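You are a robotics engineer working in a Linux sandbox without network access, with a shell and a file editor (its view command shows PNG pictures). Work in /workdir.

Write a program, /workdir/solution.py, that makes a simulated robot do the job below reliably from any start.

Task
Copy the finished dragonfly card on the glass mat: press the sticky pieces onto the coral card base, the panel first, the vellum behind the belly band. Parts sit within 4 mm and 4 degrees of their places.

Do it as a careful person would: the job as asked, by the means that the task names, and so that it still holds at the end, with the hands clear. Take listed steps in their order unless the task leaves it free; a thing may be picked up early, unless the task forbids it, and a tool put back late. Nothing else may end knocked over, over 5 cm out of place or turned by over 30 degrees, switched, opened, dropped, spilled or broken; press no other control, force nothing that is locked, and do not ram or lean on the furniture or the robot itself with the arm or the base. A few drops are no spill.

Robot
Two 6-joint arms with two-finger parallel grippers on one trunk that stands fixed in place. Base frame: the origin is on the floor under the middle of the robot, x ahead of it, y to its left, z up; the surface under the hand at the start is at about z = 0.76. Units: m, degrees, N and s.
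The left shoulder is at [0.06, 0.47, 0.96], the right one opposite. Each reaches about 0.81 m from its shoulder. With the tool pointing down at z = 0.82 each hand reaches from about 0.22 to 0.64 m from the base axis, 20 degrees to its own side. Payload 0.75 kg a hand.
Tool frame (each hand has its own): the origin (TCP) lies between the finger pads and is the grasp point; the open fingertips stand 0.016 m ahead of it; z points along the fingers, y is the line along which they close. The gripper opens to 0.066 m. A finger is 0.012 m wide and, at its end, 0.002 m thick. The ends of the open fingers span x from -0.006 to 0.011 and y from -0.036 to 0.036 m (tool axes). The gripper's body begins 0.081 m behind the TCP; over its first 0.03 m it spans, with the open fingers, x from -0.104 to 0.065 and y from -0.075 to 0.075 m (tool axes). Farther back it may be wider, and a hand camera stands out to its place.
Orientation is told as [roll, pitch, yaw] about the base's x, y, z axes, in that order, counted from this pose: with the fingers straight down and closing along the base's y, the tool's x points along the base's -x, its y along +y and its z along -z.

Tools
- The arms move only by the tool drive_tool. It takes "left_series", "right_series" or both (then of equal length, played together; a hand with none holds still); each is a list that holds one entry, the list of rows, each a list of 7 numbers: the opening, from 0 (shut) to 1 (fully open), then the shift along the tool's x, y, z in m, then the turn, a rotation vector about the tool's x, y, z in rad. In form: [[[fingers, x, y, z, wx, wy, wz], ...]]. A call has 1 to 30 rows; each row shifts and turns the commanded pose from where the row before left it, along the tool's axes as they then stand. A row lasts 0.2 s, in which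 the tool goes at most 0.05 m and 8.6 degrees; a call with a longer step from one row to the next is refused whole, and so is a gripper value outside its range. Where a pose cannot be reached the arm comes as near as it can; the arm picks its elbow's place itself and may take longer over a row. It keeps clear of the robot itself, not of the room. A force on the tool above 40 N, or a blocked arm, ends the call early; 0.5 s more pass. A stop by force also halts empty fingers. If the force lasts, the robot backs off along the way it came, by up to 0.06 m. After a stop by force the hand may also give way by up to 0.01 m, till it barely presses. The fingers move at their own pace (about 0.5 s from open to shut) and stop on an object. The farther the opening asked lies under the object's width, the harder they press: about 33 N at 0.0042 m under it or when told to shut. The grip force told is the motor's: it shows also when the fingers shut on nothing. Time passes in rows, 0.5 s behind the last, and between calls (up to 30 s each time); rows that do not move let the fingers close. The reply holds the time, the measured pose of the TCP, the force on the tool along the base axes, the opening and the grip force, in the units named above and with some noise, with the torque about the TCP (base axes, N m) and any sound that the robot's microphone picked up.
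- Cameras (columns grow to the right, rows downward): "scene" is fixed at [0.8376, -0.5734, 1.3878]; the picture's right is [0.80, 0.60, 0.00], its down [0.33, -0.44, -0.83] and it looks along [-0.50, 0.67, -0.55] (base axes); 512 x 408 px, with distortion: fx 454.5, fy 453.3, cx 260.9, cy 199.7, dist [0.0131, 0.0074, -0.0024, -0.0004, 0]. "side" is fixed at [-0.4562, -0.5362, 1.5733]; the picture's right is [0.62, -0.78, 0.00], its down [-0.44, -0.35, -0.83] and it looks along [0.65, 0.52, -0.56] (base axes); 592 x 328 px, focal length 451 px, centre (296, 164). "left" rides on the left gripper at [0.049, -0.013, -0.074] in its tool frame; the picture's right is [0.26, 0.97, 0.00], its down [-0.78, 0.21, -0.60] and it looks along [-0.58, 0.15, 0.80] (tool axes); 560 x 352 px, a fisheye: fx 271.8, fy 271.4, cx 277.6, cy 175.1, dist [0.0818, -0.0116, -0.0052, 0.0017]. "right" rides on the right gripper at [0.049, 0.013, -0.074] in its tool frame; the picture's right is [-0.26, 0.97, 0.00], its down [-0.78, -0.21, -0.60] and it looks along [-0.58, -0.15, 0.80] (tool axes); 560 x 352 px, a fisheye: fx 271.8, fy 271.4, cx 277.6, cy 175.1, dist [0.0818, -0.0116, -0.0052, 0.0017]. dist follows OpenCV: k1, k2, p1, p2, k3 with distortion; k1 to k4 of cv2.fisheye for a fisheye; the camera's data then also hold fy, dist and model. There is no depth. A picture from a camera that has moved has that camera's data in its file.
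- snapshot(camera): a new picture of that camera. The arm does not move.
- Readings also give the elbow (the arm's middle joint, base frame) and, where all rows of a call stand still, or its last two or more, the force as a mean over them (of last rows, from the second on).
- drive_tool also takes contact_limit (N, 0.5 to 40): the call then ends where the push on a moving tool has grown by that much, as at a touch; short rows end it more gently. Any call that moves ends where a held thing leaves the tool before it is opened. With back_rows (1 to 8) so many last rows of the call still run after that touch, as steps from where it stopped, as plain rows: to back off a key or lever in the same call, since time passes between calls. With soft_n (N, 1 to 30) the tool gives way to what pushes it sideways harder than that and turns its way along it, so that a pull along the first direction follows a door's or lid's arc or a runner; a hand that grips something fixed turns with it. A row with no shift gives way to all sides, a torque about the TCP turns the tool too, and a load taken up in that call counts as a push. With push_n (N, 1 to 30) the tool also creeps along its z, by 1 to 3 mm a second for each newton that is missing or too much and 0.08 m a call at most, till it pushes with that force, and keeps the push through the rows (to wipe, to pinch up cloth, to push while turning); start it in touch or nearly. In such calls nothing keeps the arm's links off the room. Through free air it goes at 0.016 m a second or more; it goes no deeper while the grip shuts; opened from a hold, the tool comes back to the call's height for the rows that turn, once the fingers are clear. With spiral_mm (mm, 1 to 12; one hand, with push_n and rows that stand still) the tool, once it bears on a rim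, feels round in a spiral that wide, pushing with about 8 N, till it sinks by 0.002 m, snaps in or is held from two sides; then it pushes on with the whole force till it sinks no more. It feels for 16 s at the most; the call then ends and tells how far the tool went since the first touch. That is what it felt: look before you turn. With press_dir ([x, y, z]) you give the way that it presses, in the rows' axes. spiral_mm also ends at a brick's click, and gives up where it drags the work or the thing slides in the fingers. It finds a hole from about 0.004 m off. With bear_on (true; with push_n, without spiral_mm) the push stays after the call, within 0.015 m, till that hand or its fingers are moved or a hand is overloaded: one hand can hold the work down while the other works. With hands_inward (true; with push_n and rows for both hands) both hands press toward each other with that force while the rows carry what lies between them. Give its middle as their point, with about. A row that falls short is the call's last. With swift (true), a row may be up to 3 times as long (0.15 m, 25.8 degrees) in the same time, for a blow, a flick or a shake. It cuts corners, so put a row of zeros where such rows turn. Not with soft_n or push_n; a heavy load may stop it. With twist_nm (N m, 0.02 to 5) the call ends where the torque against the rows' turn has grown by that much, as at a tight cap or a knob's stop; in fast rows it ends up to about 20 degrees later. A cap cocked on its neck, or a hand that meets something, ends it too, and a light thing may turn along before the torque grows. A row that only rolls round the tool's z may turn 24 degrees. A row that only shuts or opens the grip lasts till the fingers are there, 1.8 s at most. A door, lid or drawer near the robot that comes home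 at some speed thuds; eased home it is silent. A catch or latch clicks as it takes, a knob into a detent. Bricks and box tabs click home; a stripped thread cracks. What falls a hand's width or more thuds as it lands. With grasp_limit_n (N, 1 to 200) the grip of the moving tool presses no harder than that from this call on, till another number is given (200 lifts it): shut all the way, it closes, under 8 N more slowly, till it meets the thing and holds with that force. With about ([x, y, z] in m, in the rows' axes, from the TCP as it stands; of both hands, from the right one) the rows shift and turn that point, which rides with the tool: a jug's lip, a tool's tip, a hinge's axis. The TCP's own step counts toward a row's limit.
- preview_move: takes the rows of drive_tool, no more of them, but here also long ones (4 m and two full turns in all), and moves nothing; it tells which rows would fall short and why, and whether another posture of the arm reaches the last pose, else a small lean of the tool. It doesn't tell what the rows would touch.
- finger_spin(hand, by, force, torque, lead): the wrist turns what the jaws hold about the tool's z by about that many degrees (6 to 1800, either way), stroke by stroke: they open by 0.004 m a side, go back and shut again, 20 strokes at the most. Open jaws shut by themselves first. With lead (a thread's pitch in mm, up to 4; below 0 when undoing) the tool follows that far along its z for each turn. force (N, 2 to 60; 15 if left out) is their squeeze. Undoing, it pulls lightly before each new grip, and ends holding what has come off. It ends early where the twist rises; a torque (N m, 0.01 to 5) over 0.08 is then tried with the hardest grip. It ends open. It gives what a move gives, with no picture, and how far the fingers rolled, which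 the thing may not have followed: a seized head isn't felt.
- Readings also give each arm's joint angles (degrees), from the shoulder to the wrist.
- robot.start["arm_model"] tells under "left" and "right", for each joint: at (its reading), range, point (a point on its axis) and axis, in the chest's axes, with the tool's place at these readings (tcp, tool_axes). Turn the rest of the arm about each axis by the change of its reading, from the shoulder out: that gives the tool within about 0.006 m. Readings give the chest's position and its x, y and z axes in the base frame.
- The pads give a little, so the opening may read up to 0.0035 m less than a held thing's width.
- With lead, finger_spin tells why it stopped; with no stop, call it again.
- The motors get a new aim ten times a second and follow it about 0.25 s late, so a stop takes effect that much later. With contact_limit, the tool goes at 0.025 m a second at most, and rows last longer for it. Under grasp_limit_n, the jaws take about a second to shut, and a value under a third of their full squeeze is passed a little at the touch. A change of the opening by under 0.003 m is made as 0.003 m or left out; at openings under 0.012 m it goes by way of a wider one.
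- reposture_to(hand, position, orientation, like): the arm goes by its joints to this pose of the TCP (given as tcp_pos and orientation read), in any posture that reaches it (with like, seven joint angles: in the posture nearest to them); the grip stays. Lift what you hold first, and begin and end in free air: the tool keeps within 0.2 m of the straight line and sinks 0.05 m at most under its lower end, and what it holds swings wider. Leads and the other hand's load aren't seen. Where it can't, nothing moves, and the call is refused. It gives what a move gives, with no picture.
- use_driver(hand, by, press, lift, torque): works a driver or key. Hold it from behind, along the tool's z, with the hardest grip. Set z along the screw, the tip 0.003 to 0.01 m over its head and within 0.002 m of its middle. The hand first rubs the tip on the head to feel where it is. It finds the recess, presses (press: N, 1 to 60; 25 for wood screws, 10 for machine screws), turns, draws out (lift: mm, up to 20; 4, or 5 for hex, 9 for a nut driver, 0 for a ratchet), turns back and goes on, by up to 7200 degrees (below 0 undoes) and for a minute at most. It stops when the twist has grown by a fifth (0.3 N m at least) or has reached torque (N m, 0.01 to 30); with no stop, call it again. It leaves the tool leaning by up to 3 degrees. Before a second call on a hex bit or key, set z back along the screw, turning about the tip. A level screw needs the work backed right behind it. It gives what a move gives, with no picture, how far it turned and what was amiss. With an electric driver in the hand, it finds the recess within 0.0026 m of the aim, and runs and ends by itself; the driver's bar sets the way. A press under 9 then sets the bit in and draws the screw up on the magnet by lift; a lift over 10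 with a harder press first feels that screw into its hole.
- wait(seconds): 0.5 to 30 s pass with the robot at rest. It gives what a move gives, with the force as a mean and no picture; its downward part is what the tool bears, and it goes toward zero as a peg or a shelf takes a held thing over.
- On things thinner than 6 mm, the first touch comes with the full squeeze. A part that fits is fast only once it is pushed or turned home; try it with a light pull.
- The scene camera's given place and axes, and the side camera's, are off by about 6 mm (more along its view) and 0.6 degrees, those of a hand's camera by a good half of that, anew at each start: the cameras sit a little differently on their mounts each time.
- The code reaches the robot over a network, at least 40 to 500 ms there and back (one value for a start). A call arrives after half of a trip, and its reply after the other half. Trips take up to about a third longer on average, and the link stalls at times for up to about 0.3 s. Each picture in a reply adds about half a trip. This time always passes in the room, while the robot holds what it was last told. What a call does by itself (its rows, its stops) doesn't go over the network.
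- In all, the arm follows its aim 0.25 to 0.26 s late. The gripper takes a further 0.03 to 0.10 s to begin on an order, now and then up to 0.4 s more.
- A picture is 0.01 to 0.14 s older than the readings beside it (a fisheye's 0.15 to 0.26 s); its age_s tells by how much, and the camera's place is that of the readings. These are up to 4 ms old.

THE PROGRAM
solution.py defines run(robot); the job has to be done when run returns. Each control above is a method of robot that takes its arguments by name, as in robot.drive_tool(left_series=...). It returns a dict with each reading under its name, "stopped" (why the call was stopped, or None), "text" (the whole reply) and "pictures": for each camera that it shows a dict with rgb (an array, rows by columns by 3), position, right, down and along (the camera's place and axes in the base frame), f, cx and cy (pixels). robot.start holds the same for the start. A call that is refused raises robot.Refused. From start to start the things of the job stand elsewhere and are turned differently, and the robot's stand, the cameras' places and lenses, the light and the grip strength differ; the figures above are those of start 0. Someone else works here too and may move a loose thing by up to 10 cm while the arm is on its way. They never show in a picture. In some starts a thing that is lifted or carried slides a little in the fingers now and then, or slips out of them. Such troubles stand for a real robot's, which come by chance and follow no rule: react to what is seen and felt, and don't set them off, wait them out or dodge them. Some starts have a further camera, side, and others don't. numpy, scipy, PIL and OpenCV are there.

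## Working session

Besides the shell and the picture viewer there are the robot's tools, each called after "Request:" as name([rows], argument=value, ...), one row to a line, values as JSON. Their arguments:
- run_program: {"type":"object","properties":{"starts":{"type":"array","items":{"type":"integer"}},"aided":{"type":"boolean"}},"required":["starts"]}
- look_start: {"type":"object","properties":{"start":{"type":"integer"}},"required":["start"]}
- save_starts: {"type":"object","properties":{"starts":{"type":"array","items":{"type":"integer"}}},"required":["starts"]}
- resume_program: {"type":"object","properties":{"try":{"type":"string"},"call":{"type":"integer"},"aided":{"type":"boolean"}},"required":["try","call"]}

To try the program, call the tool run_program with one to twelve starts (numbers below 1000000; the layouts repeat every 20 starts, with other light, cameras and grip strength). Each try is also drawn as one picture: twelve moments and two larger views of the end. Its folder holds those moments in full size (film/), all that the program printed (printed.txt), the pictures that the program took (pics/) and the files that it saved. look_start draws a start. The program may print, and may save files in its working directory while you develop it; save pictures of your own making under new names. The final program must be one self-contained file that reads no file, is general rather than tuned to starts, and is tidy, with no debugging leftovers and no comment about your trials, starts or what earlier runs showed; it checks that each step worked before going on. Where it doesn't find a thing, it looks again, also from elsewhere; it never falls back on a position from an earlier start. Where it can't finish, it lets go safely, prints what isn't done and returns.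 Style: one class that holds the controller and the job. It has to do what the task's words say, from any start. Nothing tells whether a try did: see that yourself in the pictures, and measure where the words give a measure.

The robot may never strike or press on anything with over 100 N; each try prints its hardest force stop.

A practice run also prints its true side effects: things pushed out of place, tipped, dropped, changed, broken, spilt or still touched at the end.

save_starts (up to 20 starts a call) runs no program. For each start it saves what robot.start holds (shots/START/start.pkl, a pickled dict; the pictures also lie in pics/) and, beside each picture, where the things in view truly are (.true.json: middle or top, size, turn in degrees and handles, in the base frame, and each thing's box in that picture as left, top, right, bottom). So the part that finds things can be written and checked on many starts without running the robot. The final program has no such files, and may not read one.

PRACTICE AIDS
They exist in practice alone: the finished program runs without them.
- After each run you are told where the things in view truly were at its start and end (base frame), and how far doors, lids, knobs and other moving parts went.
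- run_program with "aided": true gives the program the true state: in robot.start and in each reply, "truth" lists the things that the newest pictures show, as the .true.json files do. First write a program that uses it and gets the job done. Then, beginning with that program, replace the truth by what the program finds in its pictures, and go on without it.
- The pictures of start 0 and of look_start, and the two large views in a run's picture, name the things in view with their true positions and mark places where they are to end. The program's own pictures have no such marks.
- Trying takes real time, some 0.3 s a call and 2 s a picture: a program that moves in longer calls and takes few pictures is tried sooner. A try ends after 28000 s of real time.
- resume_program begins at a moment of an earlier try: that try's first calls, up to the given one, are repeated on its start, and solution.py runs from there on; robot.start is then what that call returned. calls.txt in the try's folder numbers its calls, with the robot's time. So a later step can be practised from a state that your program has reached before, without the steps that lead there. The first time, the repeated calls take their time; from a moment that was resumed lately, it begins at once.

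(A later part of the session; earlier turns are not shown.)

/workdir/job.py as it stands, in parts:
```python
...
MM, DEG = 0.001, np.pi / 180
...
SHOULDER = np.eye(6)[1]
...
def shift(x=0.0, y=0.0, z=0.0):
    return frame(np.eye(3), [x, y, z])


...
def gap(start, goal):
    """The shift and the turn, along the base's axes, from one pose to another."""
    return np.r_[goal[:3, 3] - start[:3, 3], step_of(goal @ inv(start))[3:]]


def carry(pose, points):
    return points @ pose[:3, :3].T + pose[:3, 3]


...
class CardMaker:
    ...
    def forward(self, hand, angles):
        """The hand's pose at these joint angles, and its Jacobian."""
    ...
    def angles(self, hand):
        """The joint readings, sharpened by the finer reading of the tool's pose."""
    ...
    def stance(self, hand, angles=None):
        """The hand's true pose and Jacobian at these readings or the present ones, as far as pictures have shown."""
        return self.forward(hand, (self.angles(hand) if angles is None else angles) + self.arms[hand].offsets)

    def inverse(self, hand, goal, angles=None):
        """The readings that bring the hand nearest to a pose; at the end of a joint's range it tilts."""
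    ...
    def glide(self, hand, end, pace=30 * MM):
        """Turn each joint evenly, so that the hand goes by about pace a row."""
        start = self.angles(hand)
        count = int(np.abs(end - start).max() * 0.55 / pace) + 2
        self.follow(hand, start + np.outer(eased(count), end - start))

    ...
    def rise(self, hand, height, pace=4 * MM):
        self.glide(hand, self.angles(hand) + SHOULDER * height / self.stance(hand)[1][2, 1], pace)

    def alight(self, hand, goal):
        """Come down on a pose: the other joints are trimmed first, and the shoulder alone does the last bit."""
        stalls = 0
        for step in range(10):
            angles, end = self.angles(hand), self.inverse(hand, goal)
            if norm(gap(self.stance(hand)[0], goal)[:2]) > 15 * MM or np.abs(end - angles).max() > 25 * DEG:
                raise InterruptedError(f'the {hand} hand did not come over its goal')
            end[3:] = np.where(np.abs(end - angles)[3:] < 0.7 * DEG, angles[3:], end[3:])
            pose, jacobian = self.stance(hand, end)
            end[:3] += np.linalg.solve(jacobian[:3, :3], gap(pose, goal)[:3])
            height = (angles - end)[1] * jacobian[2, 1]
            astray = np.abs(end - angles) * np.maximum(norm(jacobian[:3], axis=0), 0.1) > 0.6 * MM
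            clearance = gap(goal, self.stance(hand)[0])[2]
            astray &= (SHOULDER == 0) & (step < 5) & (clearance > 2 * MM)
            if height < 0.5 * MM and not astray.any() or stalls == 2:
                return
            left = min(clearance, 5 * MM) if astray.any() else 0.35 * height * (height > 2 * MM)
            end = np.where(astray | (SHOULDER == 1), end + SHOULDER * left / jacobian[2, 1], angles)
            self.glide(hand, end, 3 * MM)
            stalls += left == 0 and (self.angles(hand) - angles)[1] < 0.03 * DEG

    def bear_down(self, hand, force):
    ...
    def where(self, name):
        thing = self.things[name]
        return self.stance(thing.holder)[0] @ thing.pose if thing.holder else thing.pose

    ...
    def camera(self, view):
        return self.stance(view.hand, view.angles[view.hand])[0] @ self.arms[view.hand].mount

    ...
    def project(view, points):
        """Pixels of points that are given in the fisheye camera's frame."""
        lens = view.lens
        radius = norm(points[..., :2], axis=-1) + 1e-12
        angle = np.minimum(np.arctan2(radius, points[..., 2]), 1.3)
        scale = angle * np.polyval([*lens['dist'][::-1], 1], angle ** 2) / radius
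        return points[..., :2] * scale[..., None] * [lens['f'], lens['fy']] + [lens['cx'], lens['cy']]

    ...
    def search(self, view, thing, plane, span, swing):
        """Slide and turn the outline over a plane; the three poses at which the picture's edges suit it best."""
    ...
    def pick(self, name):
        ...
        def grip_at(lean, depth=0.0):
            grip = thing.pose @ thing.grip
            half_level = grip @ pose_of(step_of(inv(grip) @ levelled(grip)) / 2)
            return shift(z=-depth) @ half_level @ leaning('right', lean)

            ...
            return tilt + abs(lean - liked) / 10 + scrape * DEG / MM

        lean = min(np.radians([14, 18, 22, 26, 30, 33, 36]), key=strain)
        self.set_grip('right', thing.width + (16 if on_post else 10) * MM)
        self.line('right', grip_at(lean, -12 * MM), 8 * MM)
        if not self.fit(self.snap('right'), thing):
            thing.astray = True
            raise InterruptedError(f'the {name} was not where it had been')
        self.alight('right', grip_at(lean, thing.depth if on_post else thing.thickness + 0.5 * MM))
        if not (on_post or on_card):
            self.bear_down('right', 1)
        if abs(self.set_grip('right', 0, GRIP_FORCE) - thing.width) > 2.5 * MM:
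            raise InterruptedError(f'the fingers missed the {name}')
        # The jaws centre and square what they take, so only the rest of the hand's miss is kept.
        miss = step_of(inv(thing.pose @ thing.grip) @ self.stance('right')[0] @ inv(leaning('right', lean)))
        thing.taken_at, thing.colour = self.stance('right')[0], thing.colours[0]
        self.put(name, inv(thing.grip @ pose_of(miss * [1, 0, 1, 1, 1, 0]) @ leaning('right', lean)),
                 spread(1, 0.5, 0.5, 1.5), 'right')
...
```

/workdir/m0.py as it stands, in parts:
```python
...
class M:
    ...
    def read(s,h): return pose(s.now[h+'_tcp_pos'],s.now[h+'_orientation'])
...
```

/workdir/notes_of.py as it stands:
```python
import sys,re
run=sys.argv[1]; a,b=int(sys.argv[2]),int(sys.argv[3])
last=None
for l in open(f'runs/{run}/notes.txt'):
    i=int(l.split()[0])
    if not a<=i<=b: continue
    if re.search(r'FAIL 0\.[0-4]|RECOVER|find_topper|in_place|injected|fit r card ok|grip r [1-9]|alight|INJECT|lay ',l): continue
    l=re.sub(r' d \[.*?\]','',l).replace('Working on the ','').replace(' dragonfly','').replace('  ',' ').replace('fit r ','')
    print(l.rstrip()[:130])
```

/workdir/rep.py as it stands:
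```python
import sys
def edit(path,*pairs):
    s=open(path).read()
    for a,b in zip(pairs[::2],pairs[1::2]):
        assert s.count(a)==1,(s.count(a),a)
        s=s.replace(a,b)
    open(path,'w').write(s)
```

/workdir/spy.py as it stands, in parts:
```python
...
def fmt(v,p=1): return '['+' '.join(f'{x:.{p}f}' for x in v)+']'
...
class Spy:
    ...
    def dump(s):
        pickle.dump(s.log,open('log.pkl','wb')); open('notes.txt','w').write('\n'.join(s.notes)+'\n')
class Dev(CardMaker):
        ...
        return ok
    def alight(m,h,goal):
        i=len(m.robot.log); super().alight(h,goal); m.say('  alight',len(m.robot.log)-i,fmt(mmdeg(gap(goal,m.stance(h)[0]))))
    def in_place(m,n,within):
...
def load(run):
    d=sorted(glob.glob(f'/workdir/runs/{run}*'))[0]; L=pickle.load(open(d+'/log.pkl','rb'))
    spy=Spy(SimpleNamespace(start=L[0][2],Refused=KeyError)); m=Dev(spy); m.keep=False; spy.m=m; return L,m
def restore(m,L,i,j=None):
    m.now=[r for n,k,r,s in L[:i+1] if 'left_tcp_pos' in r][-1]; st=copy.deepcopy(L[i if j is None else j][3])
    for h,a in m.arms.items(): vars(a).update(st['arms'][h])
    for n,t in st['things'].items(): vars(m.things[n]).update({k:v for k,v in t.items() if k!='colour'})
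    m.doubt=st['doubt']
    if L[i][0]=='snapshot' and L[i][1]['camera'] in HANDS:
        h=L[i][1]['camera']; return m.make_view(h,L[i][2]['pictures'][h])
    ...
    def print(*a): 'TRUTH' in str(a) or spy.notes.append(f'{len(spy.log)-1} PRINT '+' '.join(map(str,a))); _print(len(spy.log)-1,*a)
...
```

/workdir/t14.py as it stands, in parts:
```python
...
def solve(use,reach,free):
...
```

```bash
cd /workdir && cat > t74.py <<'E'
import glob,re,collections,numpy as np
res=collections.defaultdict(list)
for d in sorted(glob.glob('runs/05[13567]*')):
    try: N=open(d+'/notes.txt').read().split('\n')
    except: continue
    seen=set()
    for i,l in enumerate(N):
        k=re.match(r'\d+ pick (.*) t=',l)
        if k and k.group(1) not in seen:
            seen.add(k.group(1))
            al=[x for x in N[i:i+12] if 'alight' in x]; gr=[x for x in N[i:i+14] if 'grip r 0.0' in x]
            if al and gr:
                v=[float(x) for x in re.search(r'\[(.*)\]',al[0]).group(1).split()]
                res[k.group(1)].append((d[5:],int(al[0].split()[2]),v[:3],float(gr[0].split()[5])*1e3))
for n,r in res.items():
    z=np.array([x[2][2] for x in r]); print(n,len(r),'z pct',np.percentile(z,[0,10,50,90,100]),'w',np.percentile([x[3] for x in r],[0,10,50,90,100]))
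    print('   ',[(x[0],x[1],x[2],round(x[3],1)) for x in r if x[2][2]>1.2])
E
python t74.py
cat > t75.py <<'E'
exec(open('job.py').read()); exec(open('spy.py').read())
L,m=load(sys.argv[1]); a,b=int(sys.argv[2]),int(sys.argv[3]); h='right'
for i,(n,kw,r,st) in enumerate(L):
    if i<a or i>b or 'right_tcp_pos' not in r or not st: continue
    restore(m,L,i); T,J=m.stance(h); q=m.angles(h)
    aim=m.inverse.__func__(SimpleNamespace(angles=lambda h:q,stance=lambda h,a:m.forward(h,a)),h,m.arms[h].aim)
    print(i,len(kw.get(h+'_series',[[]])[0]),fmt(T[:3,3]*1e3),'q',fmt(np.degrees(q),2),'aim-q',fmt(np.degrees(aim-q)[:3],2),'slack',fmt(np.degrees(m.arms[h].slack[:3].ravel()),2),'F',fmt(r[h+'_ft_force'],0))
E
python t75.py 057_start3 365 375; python t75.py 057_start49 430 442
```

```text
vellum 32 z pct [-1.3  -0.89 -0.3   0.89  1.5 ] w [26.6 26.6 26.7 26.9 27. ]
    [('055_start31', 2, [2.4, 1.3, 1.5], 26.7)]
band 44 z pct [-2.9  -1.34 -0.4   0.77  2.  ] w [26.2 26.2 26.4 26.6 26.7]
    [('057_start3', 6, [3.2, 1.4, 2.0], 26.5)]
large dragonfly 37 z pct [-2.1  -1.74 -0.5   0.72 19.8 ] w [ 0.  46.2 46.4 46.5 46.6]
    [('056_start39', 10, [12.6, 20.3, 19.8], 0.0), ('057_start3', 8, [-0.1, -0.5, 1.3], 46.4)]
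label 37 z pct [-4.1  -1.06  0.    0.58  0.9 ] w [12.8 12.8 13.  13.  13.3]
    []
small dragonfly 35 z pct [-2.2  -1.26 -0.2   1.14  3.2 ] w [ 3.9 22.3 22.4 22.6 22.7]
    [('056_start33', 4, [-0.5, 0.6, 1.3], 22.4), ('057_start23', 4, [0.7, 0.8, 2.0], 22.3), ('057_start3', 8, [0.1, -0.1, 2.3], 3.9), ('057_start49', 10, [1.1, -0.3, 3.2], 14.7)]
butterfly 30 z pct [-0.8  -0.61 -0.05  1.01  1.2 ] w [ 3.6  18.4  18.55 18.7  18.8 ]
    []
365 7 [452.4 -275.2 799.9] q [13.38 34.40 93.82 31.19 64.41 57.18] aim-q [-0.57 -1.84 -0.42] slack [-0.55 0.16 -2.33 1.24 -0.71 0.37] F [0 0 -1]
367 10 [453.1 -275.5 788.7] q [13.48 35.68 93.89 31.21 62.99 55.91] aim-q [-0.42 -1.73 -0.48] slack [-0.55 0.16 -2.23 1.25 -0.54 0.25] F [-6 -1 0]
368 6 [454.4 -275.8 786.0] q [13.39 36.30 93.38 31.20 63.14 55.70] aim-q [-0.38 -2.05 -0.25] slack [-0.48 0.21 -2.13 1.26 -0.51 0.27] F [0 0 -2]
369 5 [453.9 -275.0 786.2] q [13.51 36.23 93.45 31.23 63.09 55.61] aim-q [-0.45 -1.93 -0.32] slack [-0.48 0.21 -2.29 1.24 -0.40 0.21] F [-3 -0 -2]
370 5 [453.9 -275.2 786.4] q [13.50 36.21 93.45 31.19 63.12 55.57] aim-q [-0.45 -1.97 -0.23] slack [-0.46 0.21 -2.29 1.25 -0.37 0.23] F [2 1 -1]
371 5 [453.5 -275.2 786.9] q [13.48 36.18 93.43 31.20 63.31 55.58] aim-q [-0.45 -1.99 -0.18] slack [-0.46 0.21 -2.34 1.27 -0.30 0.26] F [-5 -1 -2]
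372 5 [453.3 -275.2 786.5] q [13.47 36.26 93.39 31.21 63.36 55.42] aim-q [-0.45 -1.87 -0.22] slack [-0.46 0.21 -2.39 1.30 -0.25 0.28] F [1 -0 -0]
373 5 [452.6 -275.2 785.7] q [13.46 36.38 93.41 31.27 63.44 55.36] aim-q [-0.45 -1.83 -0.27] slack [-0.46 0.21 -2.32 1.33 -0.25 0.28] F [1 1 -1]
374 5 [451.5 -275.5 784.2] q [13.46 36.50 93.59 31.30 63.35 55.33] aim-q [-0.46 -1.89 -0.43] slack [-0.46 0.21 -2.27 1.34 -0.25 0.28] F [8 2 -2]
375 1 [450.7 -276.1 783.7] q [13.32 36.47 93.87 31.54 63.26 54.92] aim-q [-0.32 -1.86 -0.71] slack [-0.46 0.21 -2.26 1.34 -0.25 0.28] F [6 2 -0]
430 8 [453.9 -180.6 796.4] q [22.63 38.11 87.28 37.23 62.07 69.38] aim-q [-0.19 -1.71 -0.43] slack [-0.25 0.16 -1.78 1.10 -0.28 0.08] F [-4 -2 -0]
432 10 [457.5 -178.7 785.3] q [22.60 39.76 86.71 37.93 60.79 67.64] aim-q [-0.17 -2.18 0.21] slack [-0.20 0.16 -1.83 1.05 -0.36 0.15] F [5 2 -2]
433 6 [457.4 -179.0 785.8] q [22.57 39.75 86.64 37.87 60.99 67.53] aim-q [-0.17 -2.08 0.06] slack [-0.20 0.16 -2.11 0.95 -0.36 0.15] F [-6 -2 -1]
434 5 [457.2 -178.8 785.9] q [22.65 39.71 86.62 37.71 61.01 67.72] aim-q [-0.20 -2.09 0.02] slack [-0.20 0.16 -2.19 1.00 -0.26 0.20] F [-1 0 -2]
435 5 [457.0 -179.0 785.9] q [22.65 39.69 86.66 37.68 61.01 67.67] aim-q [-0.20 -2.14 0.03] slack [-0.20 0.16 -2.24 1.04 -0.16 0.25] F [5 2 -2]
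436 5 [456.9 -178.4 788.1] q [22.64 39.40 86.80 37.90 61.04 67.28] aim-q [-0.20 -1.90 -0.02] slack [-0.20 0.16 -2.30 1.07 -0.07 0.31] F [7 4 -1]
437 6 [456.1 -179.1 787.1] q [22.64 39.50 86.81 37.76 61.19 67.38] aim-q [-0.20 -1.65 -0.06] slack [-0.20 0.16 -2.21 1.03 -0.05 0.32] F [-5 -1 1]
438 5 [456.3 -179.9 786.6] q [22.52 39.58 86.79 37.78 61.27 67.03] aim-q [-0.08 -1.79 -0.03] slack [-0.20 0.16 -2.12 1.08 -0.05 0.32] F [2 2 -0]
439 5 [455.9 -179.8 786.6] q [22.52 39.60 86.79 37.83 61.35 66.97] aim-q [-0.21 -1.73 -0.04] slack [-0.20 0.16 -2.07 1.10 -0.05 0.32] F [1 0 -1]
440 5 [455.7 -180.0 785.1] q [22.52 39.76 86.80 37.82 61.28 67.24] aim-q [-0.19 -1.81 -0.06] slack [-0.20 0.16 -1.98 1.14 -0.05 0.32] F [2 1 -1]
441 5 [455.6 -179.8 785.1] q [22.55 39.77 86.77 37.81 61.29 67.22] aim-q [-0.24 -1.73 -0.02] slack [-0.20 0.16 -1.98 1.14 -0.05 0.32] F [1 2 -0]
442 1 [455.8 -180.3 785.0] q [22.52 39.76 86.78 37.71 61.28 67.23] aim-q [-0.21 -1.72 -0.03] slack [-0.20 0.16 -1.93 1.17 -0.05 0.32] F [0 1 -1]
```

```bash
cd /workdir && python notes_of.py 057_start50 305 440 | cut -c1-120 | head -70; ls runs/057_start50 | head -5; ls runs/057_start50 | grep -E "^o3(1|2|3)" | tr '\n' ' '
```

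```text
308  grip r 0.0 -> 0.013 7.4
309  grip r 0.0 -> 0.0127 9.7
311 STOPPED stopped in row 18 (right hand): the held thing left the tool; the commanded pose is now the measured one
311 PRINT label: stopped in row 18 (right hand): the held thing left the tool; the commanded pose is now the measured on
316  label ok 0.50 [408.9 -258.2 782.2 -0.2 -2.4 -91.0] T[0.413, -0.257, 0.769] -90.0 t0
318  label ok 0.50 [409.9 -257.6 778.5 9.8 -3.3 -90.4] T[0.413, -0.257, 0.769] -90.0 t0
318 pick label t=659
321  label FAIL 0.50 [407.9 -258.5 771.9 -0.6 -0.6 -90.6] T[0.413, -0.257, 0.769] -90.0 t0
321 PRINT label: the label was not where it had been.
326  label ok 0.50 [409.3 -259.7 782.4 -0.1 -2.6 -90.9] T[0.413, -0.257, 0.769] -90.0 t0
328  label ok 0.50 [409.8 -257.9 778.8 10.2 -3.1 -90.5] T[0.413, -0.257, 0.769] -90.0 t0
328 pick label t=677
331  label FAIL 0.50 [407.4 -258.5 772.3 -0.6 -0.8 -90.6] T[0.413, -0.257, 0.769] -90.0 t0
331 PRINT label: the label was not where it had been.
336  label ok 0.50 [409.4 -260.5 781.3 -0.1 -1.9 -90.9] T[0.413, -0.257, 0.769] -90.0 t0
338  label ok 0.50 [409.9 -258.4 777.9 9.2 -3.6 -90.5] T[0.413, -0.257, 0.769] -90.0 t0
338 pick label t=696
341  label FAIL 0.54 [407.5 -259.0 771.7 -1.4 0.0 -90.9] T[0.413, -0.257, 0.769] -90.0 t0
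341 PRINT label: the label was not where it had been.
346  label ok 0.50 [409.5 -260.2 782.4 -0.1 -2.7 -90.9] T[0.413, -0.257, 0.769] -90.0 t0
348  label ok 0.50 [410.1 -258.4 778.6 10.1 -3.9 -90.4] T[0.413, -0.257, 0.769] -90.0 t0
348 pick label t=714
351  label ok 0.73 [407.9 -259.3 771.6 -1.4 -0.3 -90.8] T[0.413, -0.257, 0.769] -90.0 t0
359  grip r 0.0 -> 0.0133 3.8
360  grip r 0.0 -> 0.0127 8.5
362 STOPPED stopped in row 9 (right hand): the held thing left the tool; the commanded pose is now the measured one
362 PRINT label: stopped in row 9 (right hand): the held thing left the tool; the commanded pose is now the measured one
367  label FAIL -1.00 [524.0 -108.0 782.5 0.0 0.0 -90.0] T[0.422, -0.204, 0.761] -90.0 t0
367  label FAIL -1.00 [529.1 -101.1 770.5 0.0 0.0 -90.0] T[0.422, -0.204, 0.761] -90.0 t0
367  label FAIL -1.00 [524.0 -126.3 782.5 0.0 0.0 -90.0] T[0.422, -0.204, 0.761] -90.0 t0
367  label FAIL -1.00 [529.1 -125.6 770.5 0.0 0.0 -90.0] T[0.422, -0.204, 0.761] -90.0 t0
367  label FAIL -1.00 [524.7 -155.8 782.5 0.0 0.0 -90.0] T[0.422, -0.204, 0.761] -90.0 t0
367  label FAIL -1.00 [529.7 -150.8 770.5 0.0 0.0 -90.0] T[0.422, -0.204, 0.761] -90.0 t0
369  label ok 0.50 [449.1 -175.5 777.6 28.1 2.2 178.5] T[0.422, -0.204, 0.761] -90.0 t0
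371  label ok 0.46 [450.7 -175.6 777.8 22.5 0.5 179.3] T[0.422, -0.204, 0.761] -90.0 t0
371 pick label t=762
374  label FAIL 0.50 [450.5 -176.3 778.9 22.8 0.6 179.2] T[0.422, -0.204, 0.761] -90.0 t0
374 PRINT label: the label was not where it had been.
379  label FAIL -1.00 [525.3 -157.4 782.5 0.0 0.0 -90.0] T[0.422, -0.204, 0.761] -90.0 t0
379  label FAIL -1.00 [529.7 -127.2 770.5 0.0 0.0 -90.0] T[0.422, -0.204, 0.761] -90.0 t0
379  label FAIL -1.00 [525.3 -175.0 782.5 0.0 0.0 -90.0] T[0.422, -0.204, 0.761] -90.0 t0
379  label FAIL -1.00 [320.2 -170.6 770.5 0.0 0.0 -180.0] T[0.422, -0.204, 0.761] -90.0 t0
379  label FAIL -1.00 [524.7 -127.8 782.5 0.0 0.0 -90.0] T[0.422, -0.204, 0.761] -90.0 t0
379  label FAIL -1.00 [346.6 -171.2 770.5 0.0 0.0 -3.1] T[0.422, -0.204, 0.761] -90.0 t0
381  label FAIL -1.00 [448.5 -179.4 782.5 0.0 0.0 -176.9] T[0.422, -0.204, 0.761] -90.0 t0
381  label FAIL -1.00 [451.7 -173.7 770.5 0.0 0.0 -176.9] T[0.422, -0.204, 0.761] -90.0 t0
383  label FAIL -1.00 [523.4 -7.7 782.5 0.0 0.0 -90.0] T[0.422, -0.204, 0.761] -90.0 t0
383  label FAIL -1.00 [528.4 -25.3 770.5 0.0 0.0 -90.0] T[0.422, -0.204, 0.761] -90.0 t0
383  label FAIL -1.00 [523.4 -25.9 782.5 0.0 0.0 -90.0] T[0.422, -0.204, 0.761] -90.0 t0
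383  label FAIL -1.00 [528.4 -49.8 770.5 0.0 0.0 -90.0] T[0.422, -0.204, 0.761] -90.0 t0
383  label FAIL -1.00 [523.4 -55.5 782.5 0.0 0.0 -90.0] T[0.422, -0.204, 0.761] -90.0 t0
383  label FAIL -1.00 [528.4 -0.8 770.5 0.0 0.0 -90.0] T[0.422, -0.204, 0.761] -90.0 t0
385  label FAIL -1.00 [576.5 -174.8 782.5 0.0 0.0 -90.0] T[0.422, -0.204, 0.761] -90.0 t0
385  label FAIL -1.00 [531.2 -150.9 770.5 0.0 0.0 -90.0] T[0.422, -0.204, 0.761] -90.0 t0
385  label FAIL -1.00 [528.7 -175.4 782.5 0.0 0.0 -90.0] T[0.422, -0.204, 0.761] -90.0 t0
385  label FAIL -1.00 [550.1 -194.3 770.5 0.0 0.0 -180.0] T[0.422, -0.204, 0.761] -90.0 t0
385  label FAIL -1.00 [528.7 -157.8 782.5 0.0 0.0 -90.0] T[0.422, -0.204, 0.761] -90.0 t0
385  label FAIL -1.00 [568.3 -150.9 770.5 0.0 0.0 -90.0] T[0.422, -0.204, 0.761] -90.0 t0
387  label FAIL -1.00 [289.1 -80.2 782.5 0.0 0.0 -93.1] T[0.422, -0.204, 0.761] -90.0 t0
387  label FAIL -1.00 [286.6 -78.3 770.5 0.0 0.0 -93.1] T[0.422, -0.204, 0.761] -90.0 t0
387  label FAIL -1.00 [289.1 -73.3 782.5 0.0 0.0 -93.1] T[0.422, -0.204, 0.761] -90.0 t0
387  label FAIL -1.00 [287.2 -70.1 770.5 0.0 0.0 -93.1] T[0.422, -0.204, 0.761] -90.0 t0
387  label FAIL -1.00 [289.1 -90.3 782.5 0.0 0.0 -90.0] T[0.422, -0.204, 0.761] -90.0 t0
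387  label FAIL -1.00 [286.6 -85.2 770.5 0.0 0.0 -90.0] T[0.422, -0.204, 0.761] -90.0 t0
389  label ok 0.81 [275.2 -351.4 780.8 11.6 1.6 -92.9] T[0.422, -0.204, 0.761] -90.0 t0
391  label ok 0.50 [275.6 -352.5 778.2 22.8 5.8 -92.2] T[0.422, -0.204, 0.761] -90.0 t0
391 pick label t=804
394  label FAIL 0.50 [276.6 -352.2 774.9 21.4 3.0 -91.8] T[0.422, -0.204, 0.761] -90.0 t0
394 PRINT label: the label was not where it had been.
399  label ok 0.87 [275.3 -352.2 780.7 11.6 0.6 -92.4] T[0.422, -0.204, 0.761] -90.0 t0
calls.txt
film
film.png
log.pkl
notes.txt
o316_label.jpg o318_label.jpg o321_label_FAIL.jpg o326_label.jpg o328_label.jpg o331_label_FAIL.jpg o336_label.jpg o338_label.jpg 
```

```bash
cd /workdir && python - <<'E'
import cv2,numpy as np,pickle
L=pickle.load(open('runs/057_start50/log.pkl','rb'))
ims=[L[i][2]['pictures']['right']['rgb'][...,::-1] for i in (316,318,321,367)]
cv2.imwrite('v/a.png',cv2.resize(np.vstack([np.hstack(ims[:2]),np.hstack(ims[2:])]),None,fx=1.4,fy=1.4,interpolation=cv2.INTER_CUBIC))
E
```

```text
(no output)
```

View /workdir/v/a.png

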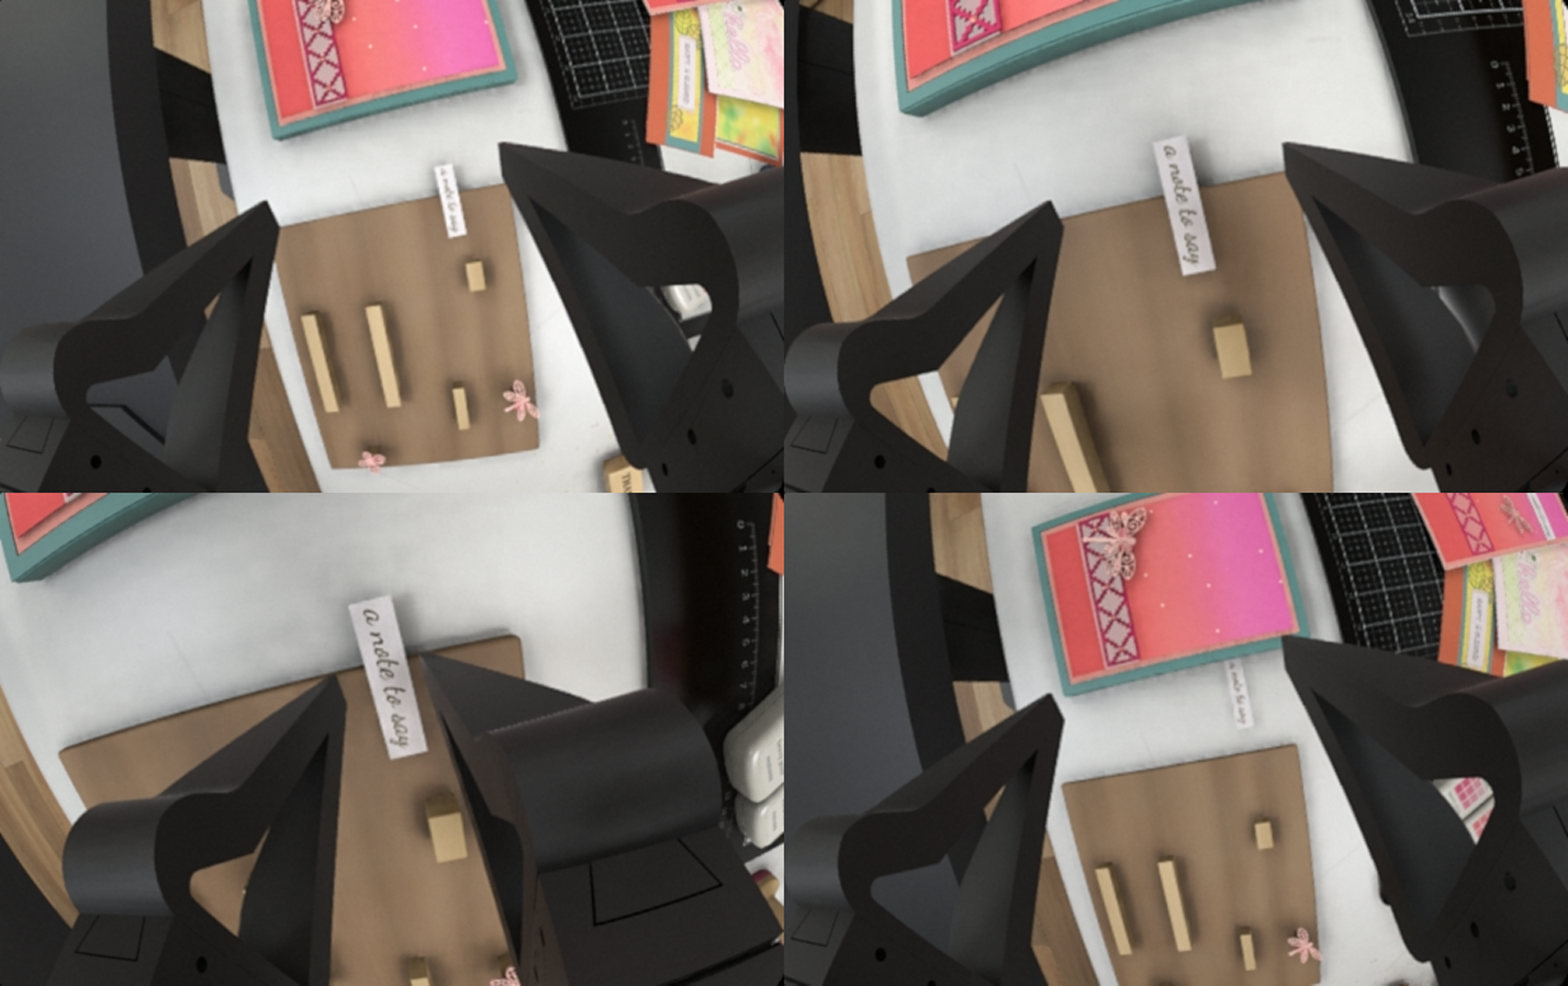

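```bash
cd /workdir && cp job.py job_v8.py && python - <<'E'
from rep import edit
edit('job.py',
'''    def alight(self, hand, goal):
        """Come down on a pose: the other joints are trimmed first, and the shoulder alone does the last bit."""
        stalls = 0
        for step in range(10):
            angles, end = self.angles(hand), self.inverse(hand, goal)
            if norm(gap(self.stance(hand)[0], goal)[:2]) > 15 * MM or np.abs(end - angles).max() > 25 * DEG:
                raise InterruptedError(f'the {hand} hand did not come over its goal')
            end[3:] = np.where(np.abs(end - angles)[3:] < 0.7 * DEG, angles[3:], end[3:])
            pose, jacobian = self.stance(hand, end)
            end[:3] += np.linalg.solve(jacobian[:3, :3], gap(pose, goal)[:3])
            height = (angles - end)[1] * jacobian[2, 1]
            astray = np.abs(end - angles) * np.maximum(norm(jacobian[:3], axis=0), 0.1) > 0.6 * MM
            clearance = gap(goal, self.stance(hand)[0])[2]
            astray &= (SHOULDER == 0) & (step < 5) & (clearance > 2 * MM)
            if height < 0.5 * MM and not astray.any() or stalls == 2:
                return
            left = min(clearance, 5 * MM) if astray.any() else 0.35 * height * (height > 2 * MM)
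            end = np.where(astray | (SHOULDER == 1), end + SHOULDER * left / jacobian[2, 1], angles)
            self.glide(hand, end, 3 * MM)
            stalls += left == 0 and (self.angles(hand) - angles)[1] < 0.03 * DEG
''',
'''    def alight(self, hand, goal, stalls=2):
        """Come down on a pose: the other joints are trimmed first, and the shoulder alone does the last bit."""
        for step in range(14):
            angles, end, miss = self.angles(hand), self.inverse(hand, goal), gap(goal, self.stance(hand)[0])
            if norm(miss[:2]) > 15 * MM or np.abs(end - angles).max() > 25 * DEG:
                raise InterruptedError(f'the {hand} hand did not come over its goal')
            height, near = miss[2], miss[2] < 2 * MM
            if height < 0.5 * MM or stalls == 0:
                return
            end[3:] = np.where(np.abs(end - angles)[3:] < 0.7 * DEG, angles[3:], end[3:])
            pose, jacobian = self.stance(hand, end)
            end[:3] += np.linalg.solve(jacobian[:3, :3], gap(pose, shift(z=min(height, 5 * MM)) @ goal)[:3])
            astray = (np.abs(end - angles) * np.maximum(norm(jacobian[:3], axis=0), 0.1) > 0.6 * MM) & (SHOULDER == 0)
            if astray.any() and step < 5 and not near:
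                self.glide(hand, np.where(astray | (SHOULDER == 1), end, angles), 3 * MM)
            else:
                self.rise(hand, -height if near else -0.65 * height, 3 * MM)
                stalls -= near and (self.angles(hand) - angles)[1] < 0.03 * DEG
''')
E
sed -n '/def alight/,/def bear_down/p' job.py | tail -12
```

```text
                return
            end[3:] = np.where(np.abs(end - angles)[3:] < 0.7 * DEG, angles[3:], end[3:])
            pose, jacobian = self.stance(hand, end)
            end[:3] += np.linalg.solve(jacobian[:3, :3], gap(pose, shift(z=min(height, 5 * MM)) @ goal)[:3])
            astray = (np.abs(end - angles) * np.maximum(norm(jacobian[:3], axis=0), 0.1) > 0.6 * MM) & (SHOULDER == 0)
            if astray.any() and step < 5 and not near:
                self.glide(hand, np.where(astray | (SHOULDER == 1), end, angles), 3 * MM)
            else:
                self.rise(hand, -height if near else -0.65 * height, 3 * MM)
                stalls -= near and (self.angles(hand) - angles)[1] < 0.03 * DEG

    def bear_down(self, hand, force):
```

```bash
cd /workdir && python - <<'E'
from rep import edit
edit('job.py',
"gap(pose, shift(z=min(height, 5 * MM)) @ goal)[:3])","gap(pose, goal)[:3])",
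"""                self.glide(hand, np.where(astray | (SHOULDER == 1), end, angles), 3 * MM)
""","""                end += SHOULDER * min(height, 5 * MM) / jacobian[2, 1]
                self.glide(hand, np.where(astray | (SHOULDER == 1), end, angles), 3 * MM)
""",
"""        self.alight('right', grip_at(lean, thing.depth if on_post else thing.thickness + 0.5 * MM))
""","""        self.alight('right', grip_at(lean, thing.depth if on_post else thing.thickness + 0.5 * MM), stalls=2 + 2 * on_post)
""")
edit('spy.py',"def alight(m,h,goal):","def alight(m,h,goal,**k):","super().alight(h,goal);","super().alight(h,goal,**k);")
E
cat > t76.py <<'E'
# collect pictures in which a topper lies astray
import pickle,glob,os,numpy as np
TN={'label':'sentiment label','butterfly':'die-cut butterfly','small dragonfly':'small dragonfly','large dragonfly':'large dragonfly','band':'pearled belly band'}
out=[]
for d in sorted(glob.glob('runs/05[4567]*')):
    if not os.path.exists(d+'/log.pkl'): continue
    L=pickle.load(open(d+'/log.pkl','rb'))
    for i,(n,kw,r,st) in enumerate(L):
        if n!='snapshot' or kw['camera']!='right': continue
        T={t['name']:t for t in r.get('truth') or []}
        t=T.get(TN['label'])
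        if t and t['centre'][2]<.778 and not st['things']['label']['holder']:
            z=r['pictures']['right']['position'][2]
            out.append((d[5:],i,t['centre'],t['yaw'],t['tilt'],round(z,3)))
pickle.dump(out,open('astray_label.pkl','wb'))
import collections
c=collections.defaultdict(list)
for o in out: c[o[0],tuple(np.round(o[2],2)),o[2][2],o[4]].append((o[1],o[5]))
for k,v in c.items(): print(k[0],k[2],k[3],len(v),'low',[i for i,z in v if z<.97][:4],'high',[i for i,z in v if z>=.97][:4])
E
python t76.py
```

```text
055_start29 0.769 0 4 low [405, 408] high [400, 402]
056_start33 0.769 0 3 low [253, 256] high [251]
056_start33 0.766 9 3 low [278, 281] high [275]
056_start35 0.769 0 3 low [166, 169] high [164]
056_start36 0.776 15 3 low [238, 241] high [236]
056_start36 0.777 25 14 low [265, 269, 272, 284] high [261, 263, 267]
056_start36 0.769 0 10 low [360, 363, 379, 382] high [358, 445]
056_start36 0.771 7 2 low [421, 424] high []
056_start39 0.761 0 37 low [187, 190, 204, 207] high [185, 269, 333, 404]
056_start42 0.774 31 2 low [160] high [158]
056_start42 0.769 0 4 low [173, 175, 178] high [171]
056_start42 0.776 15 3 low [196, 199] high [194]
056_start43 0.769 0 5 low [334, 337, 355, 358] high [332]
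056_start43 0.769 0 8 low [382, 385, 392, 395] high [380, 390]
056_start44 0.769 0 1 low [] high [295]
056_start44 0.769 0 7 low [297, 301, 304, 311] high [299, 309]
056_start44 0.768 13 12 low [333, 337, 340, 349] high [329, 331, 335, 345]
056_start45 0.769 0 65 low [196, 199, 206, 209] high [194, 204, 256, 260]
056_start45 0.769 0 7 low [464] high [460, 462, 466, 468]
056_start46 0.777 16 3 low [305, 308] high [303]
056_start46 0.769 17 25 low [333, 336, 345, 349] high [327, 329, 331, 341]
057_start25 0.769 0 3 low [324, 327] high [322]
057_start50 0.769 0 12 low [318, 321, 328, 331] high [316, 326, 336, 346]
057_start50 0.761 0 27 low [371, 374, 391, 394] high [367, 369, 379, 381]
```

```bash
cd /workdir && cat > t77.py <<'E'
exec(open('job.py').read()); exec(open('spy.py').read())
tiles=[];cache={}
for a in sys.argv[1:]:
    run,i=a.split(':'); i=int(i)
    if run not in cache: cache[run]=load(run)
    L,m=cache[run]; v=restore(m,L,i); t=[x for x in L[i][2]['truth'] if x['name']==TN['label']][0]
    u=m.project(v,carry(inv(m.camera(v)),np.array([t['centre']])))[0]
    im=cv2.getRectSubPix(v.lens['rgb'],(130,130),tuple(map(float,u)))
    im=cv2.resize(im,None,fx=2.4,fy=2.4,interpolation=cv2.INTER_CUBIC); cv2.putText(im,a[4:],(2,14),0,.5,(0,0,255),1); tiles.append(im)
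while len(tiles)%5: tiles.append(tiles[0]*0)
cv2.imwrite('v/a.png',np.vstack([np.hstack(tiles[k:k+5]) for k in range(0,len(tiles),5)])[...,::-1])
E
python t77.py 056_start39:{185,187,190} 057_start50:{367,371} 056_start44:{329,333} 056_start46:{327,333} 056_start45:194
```

```text
(no output)
```

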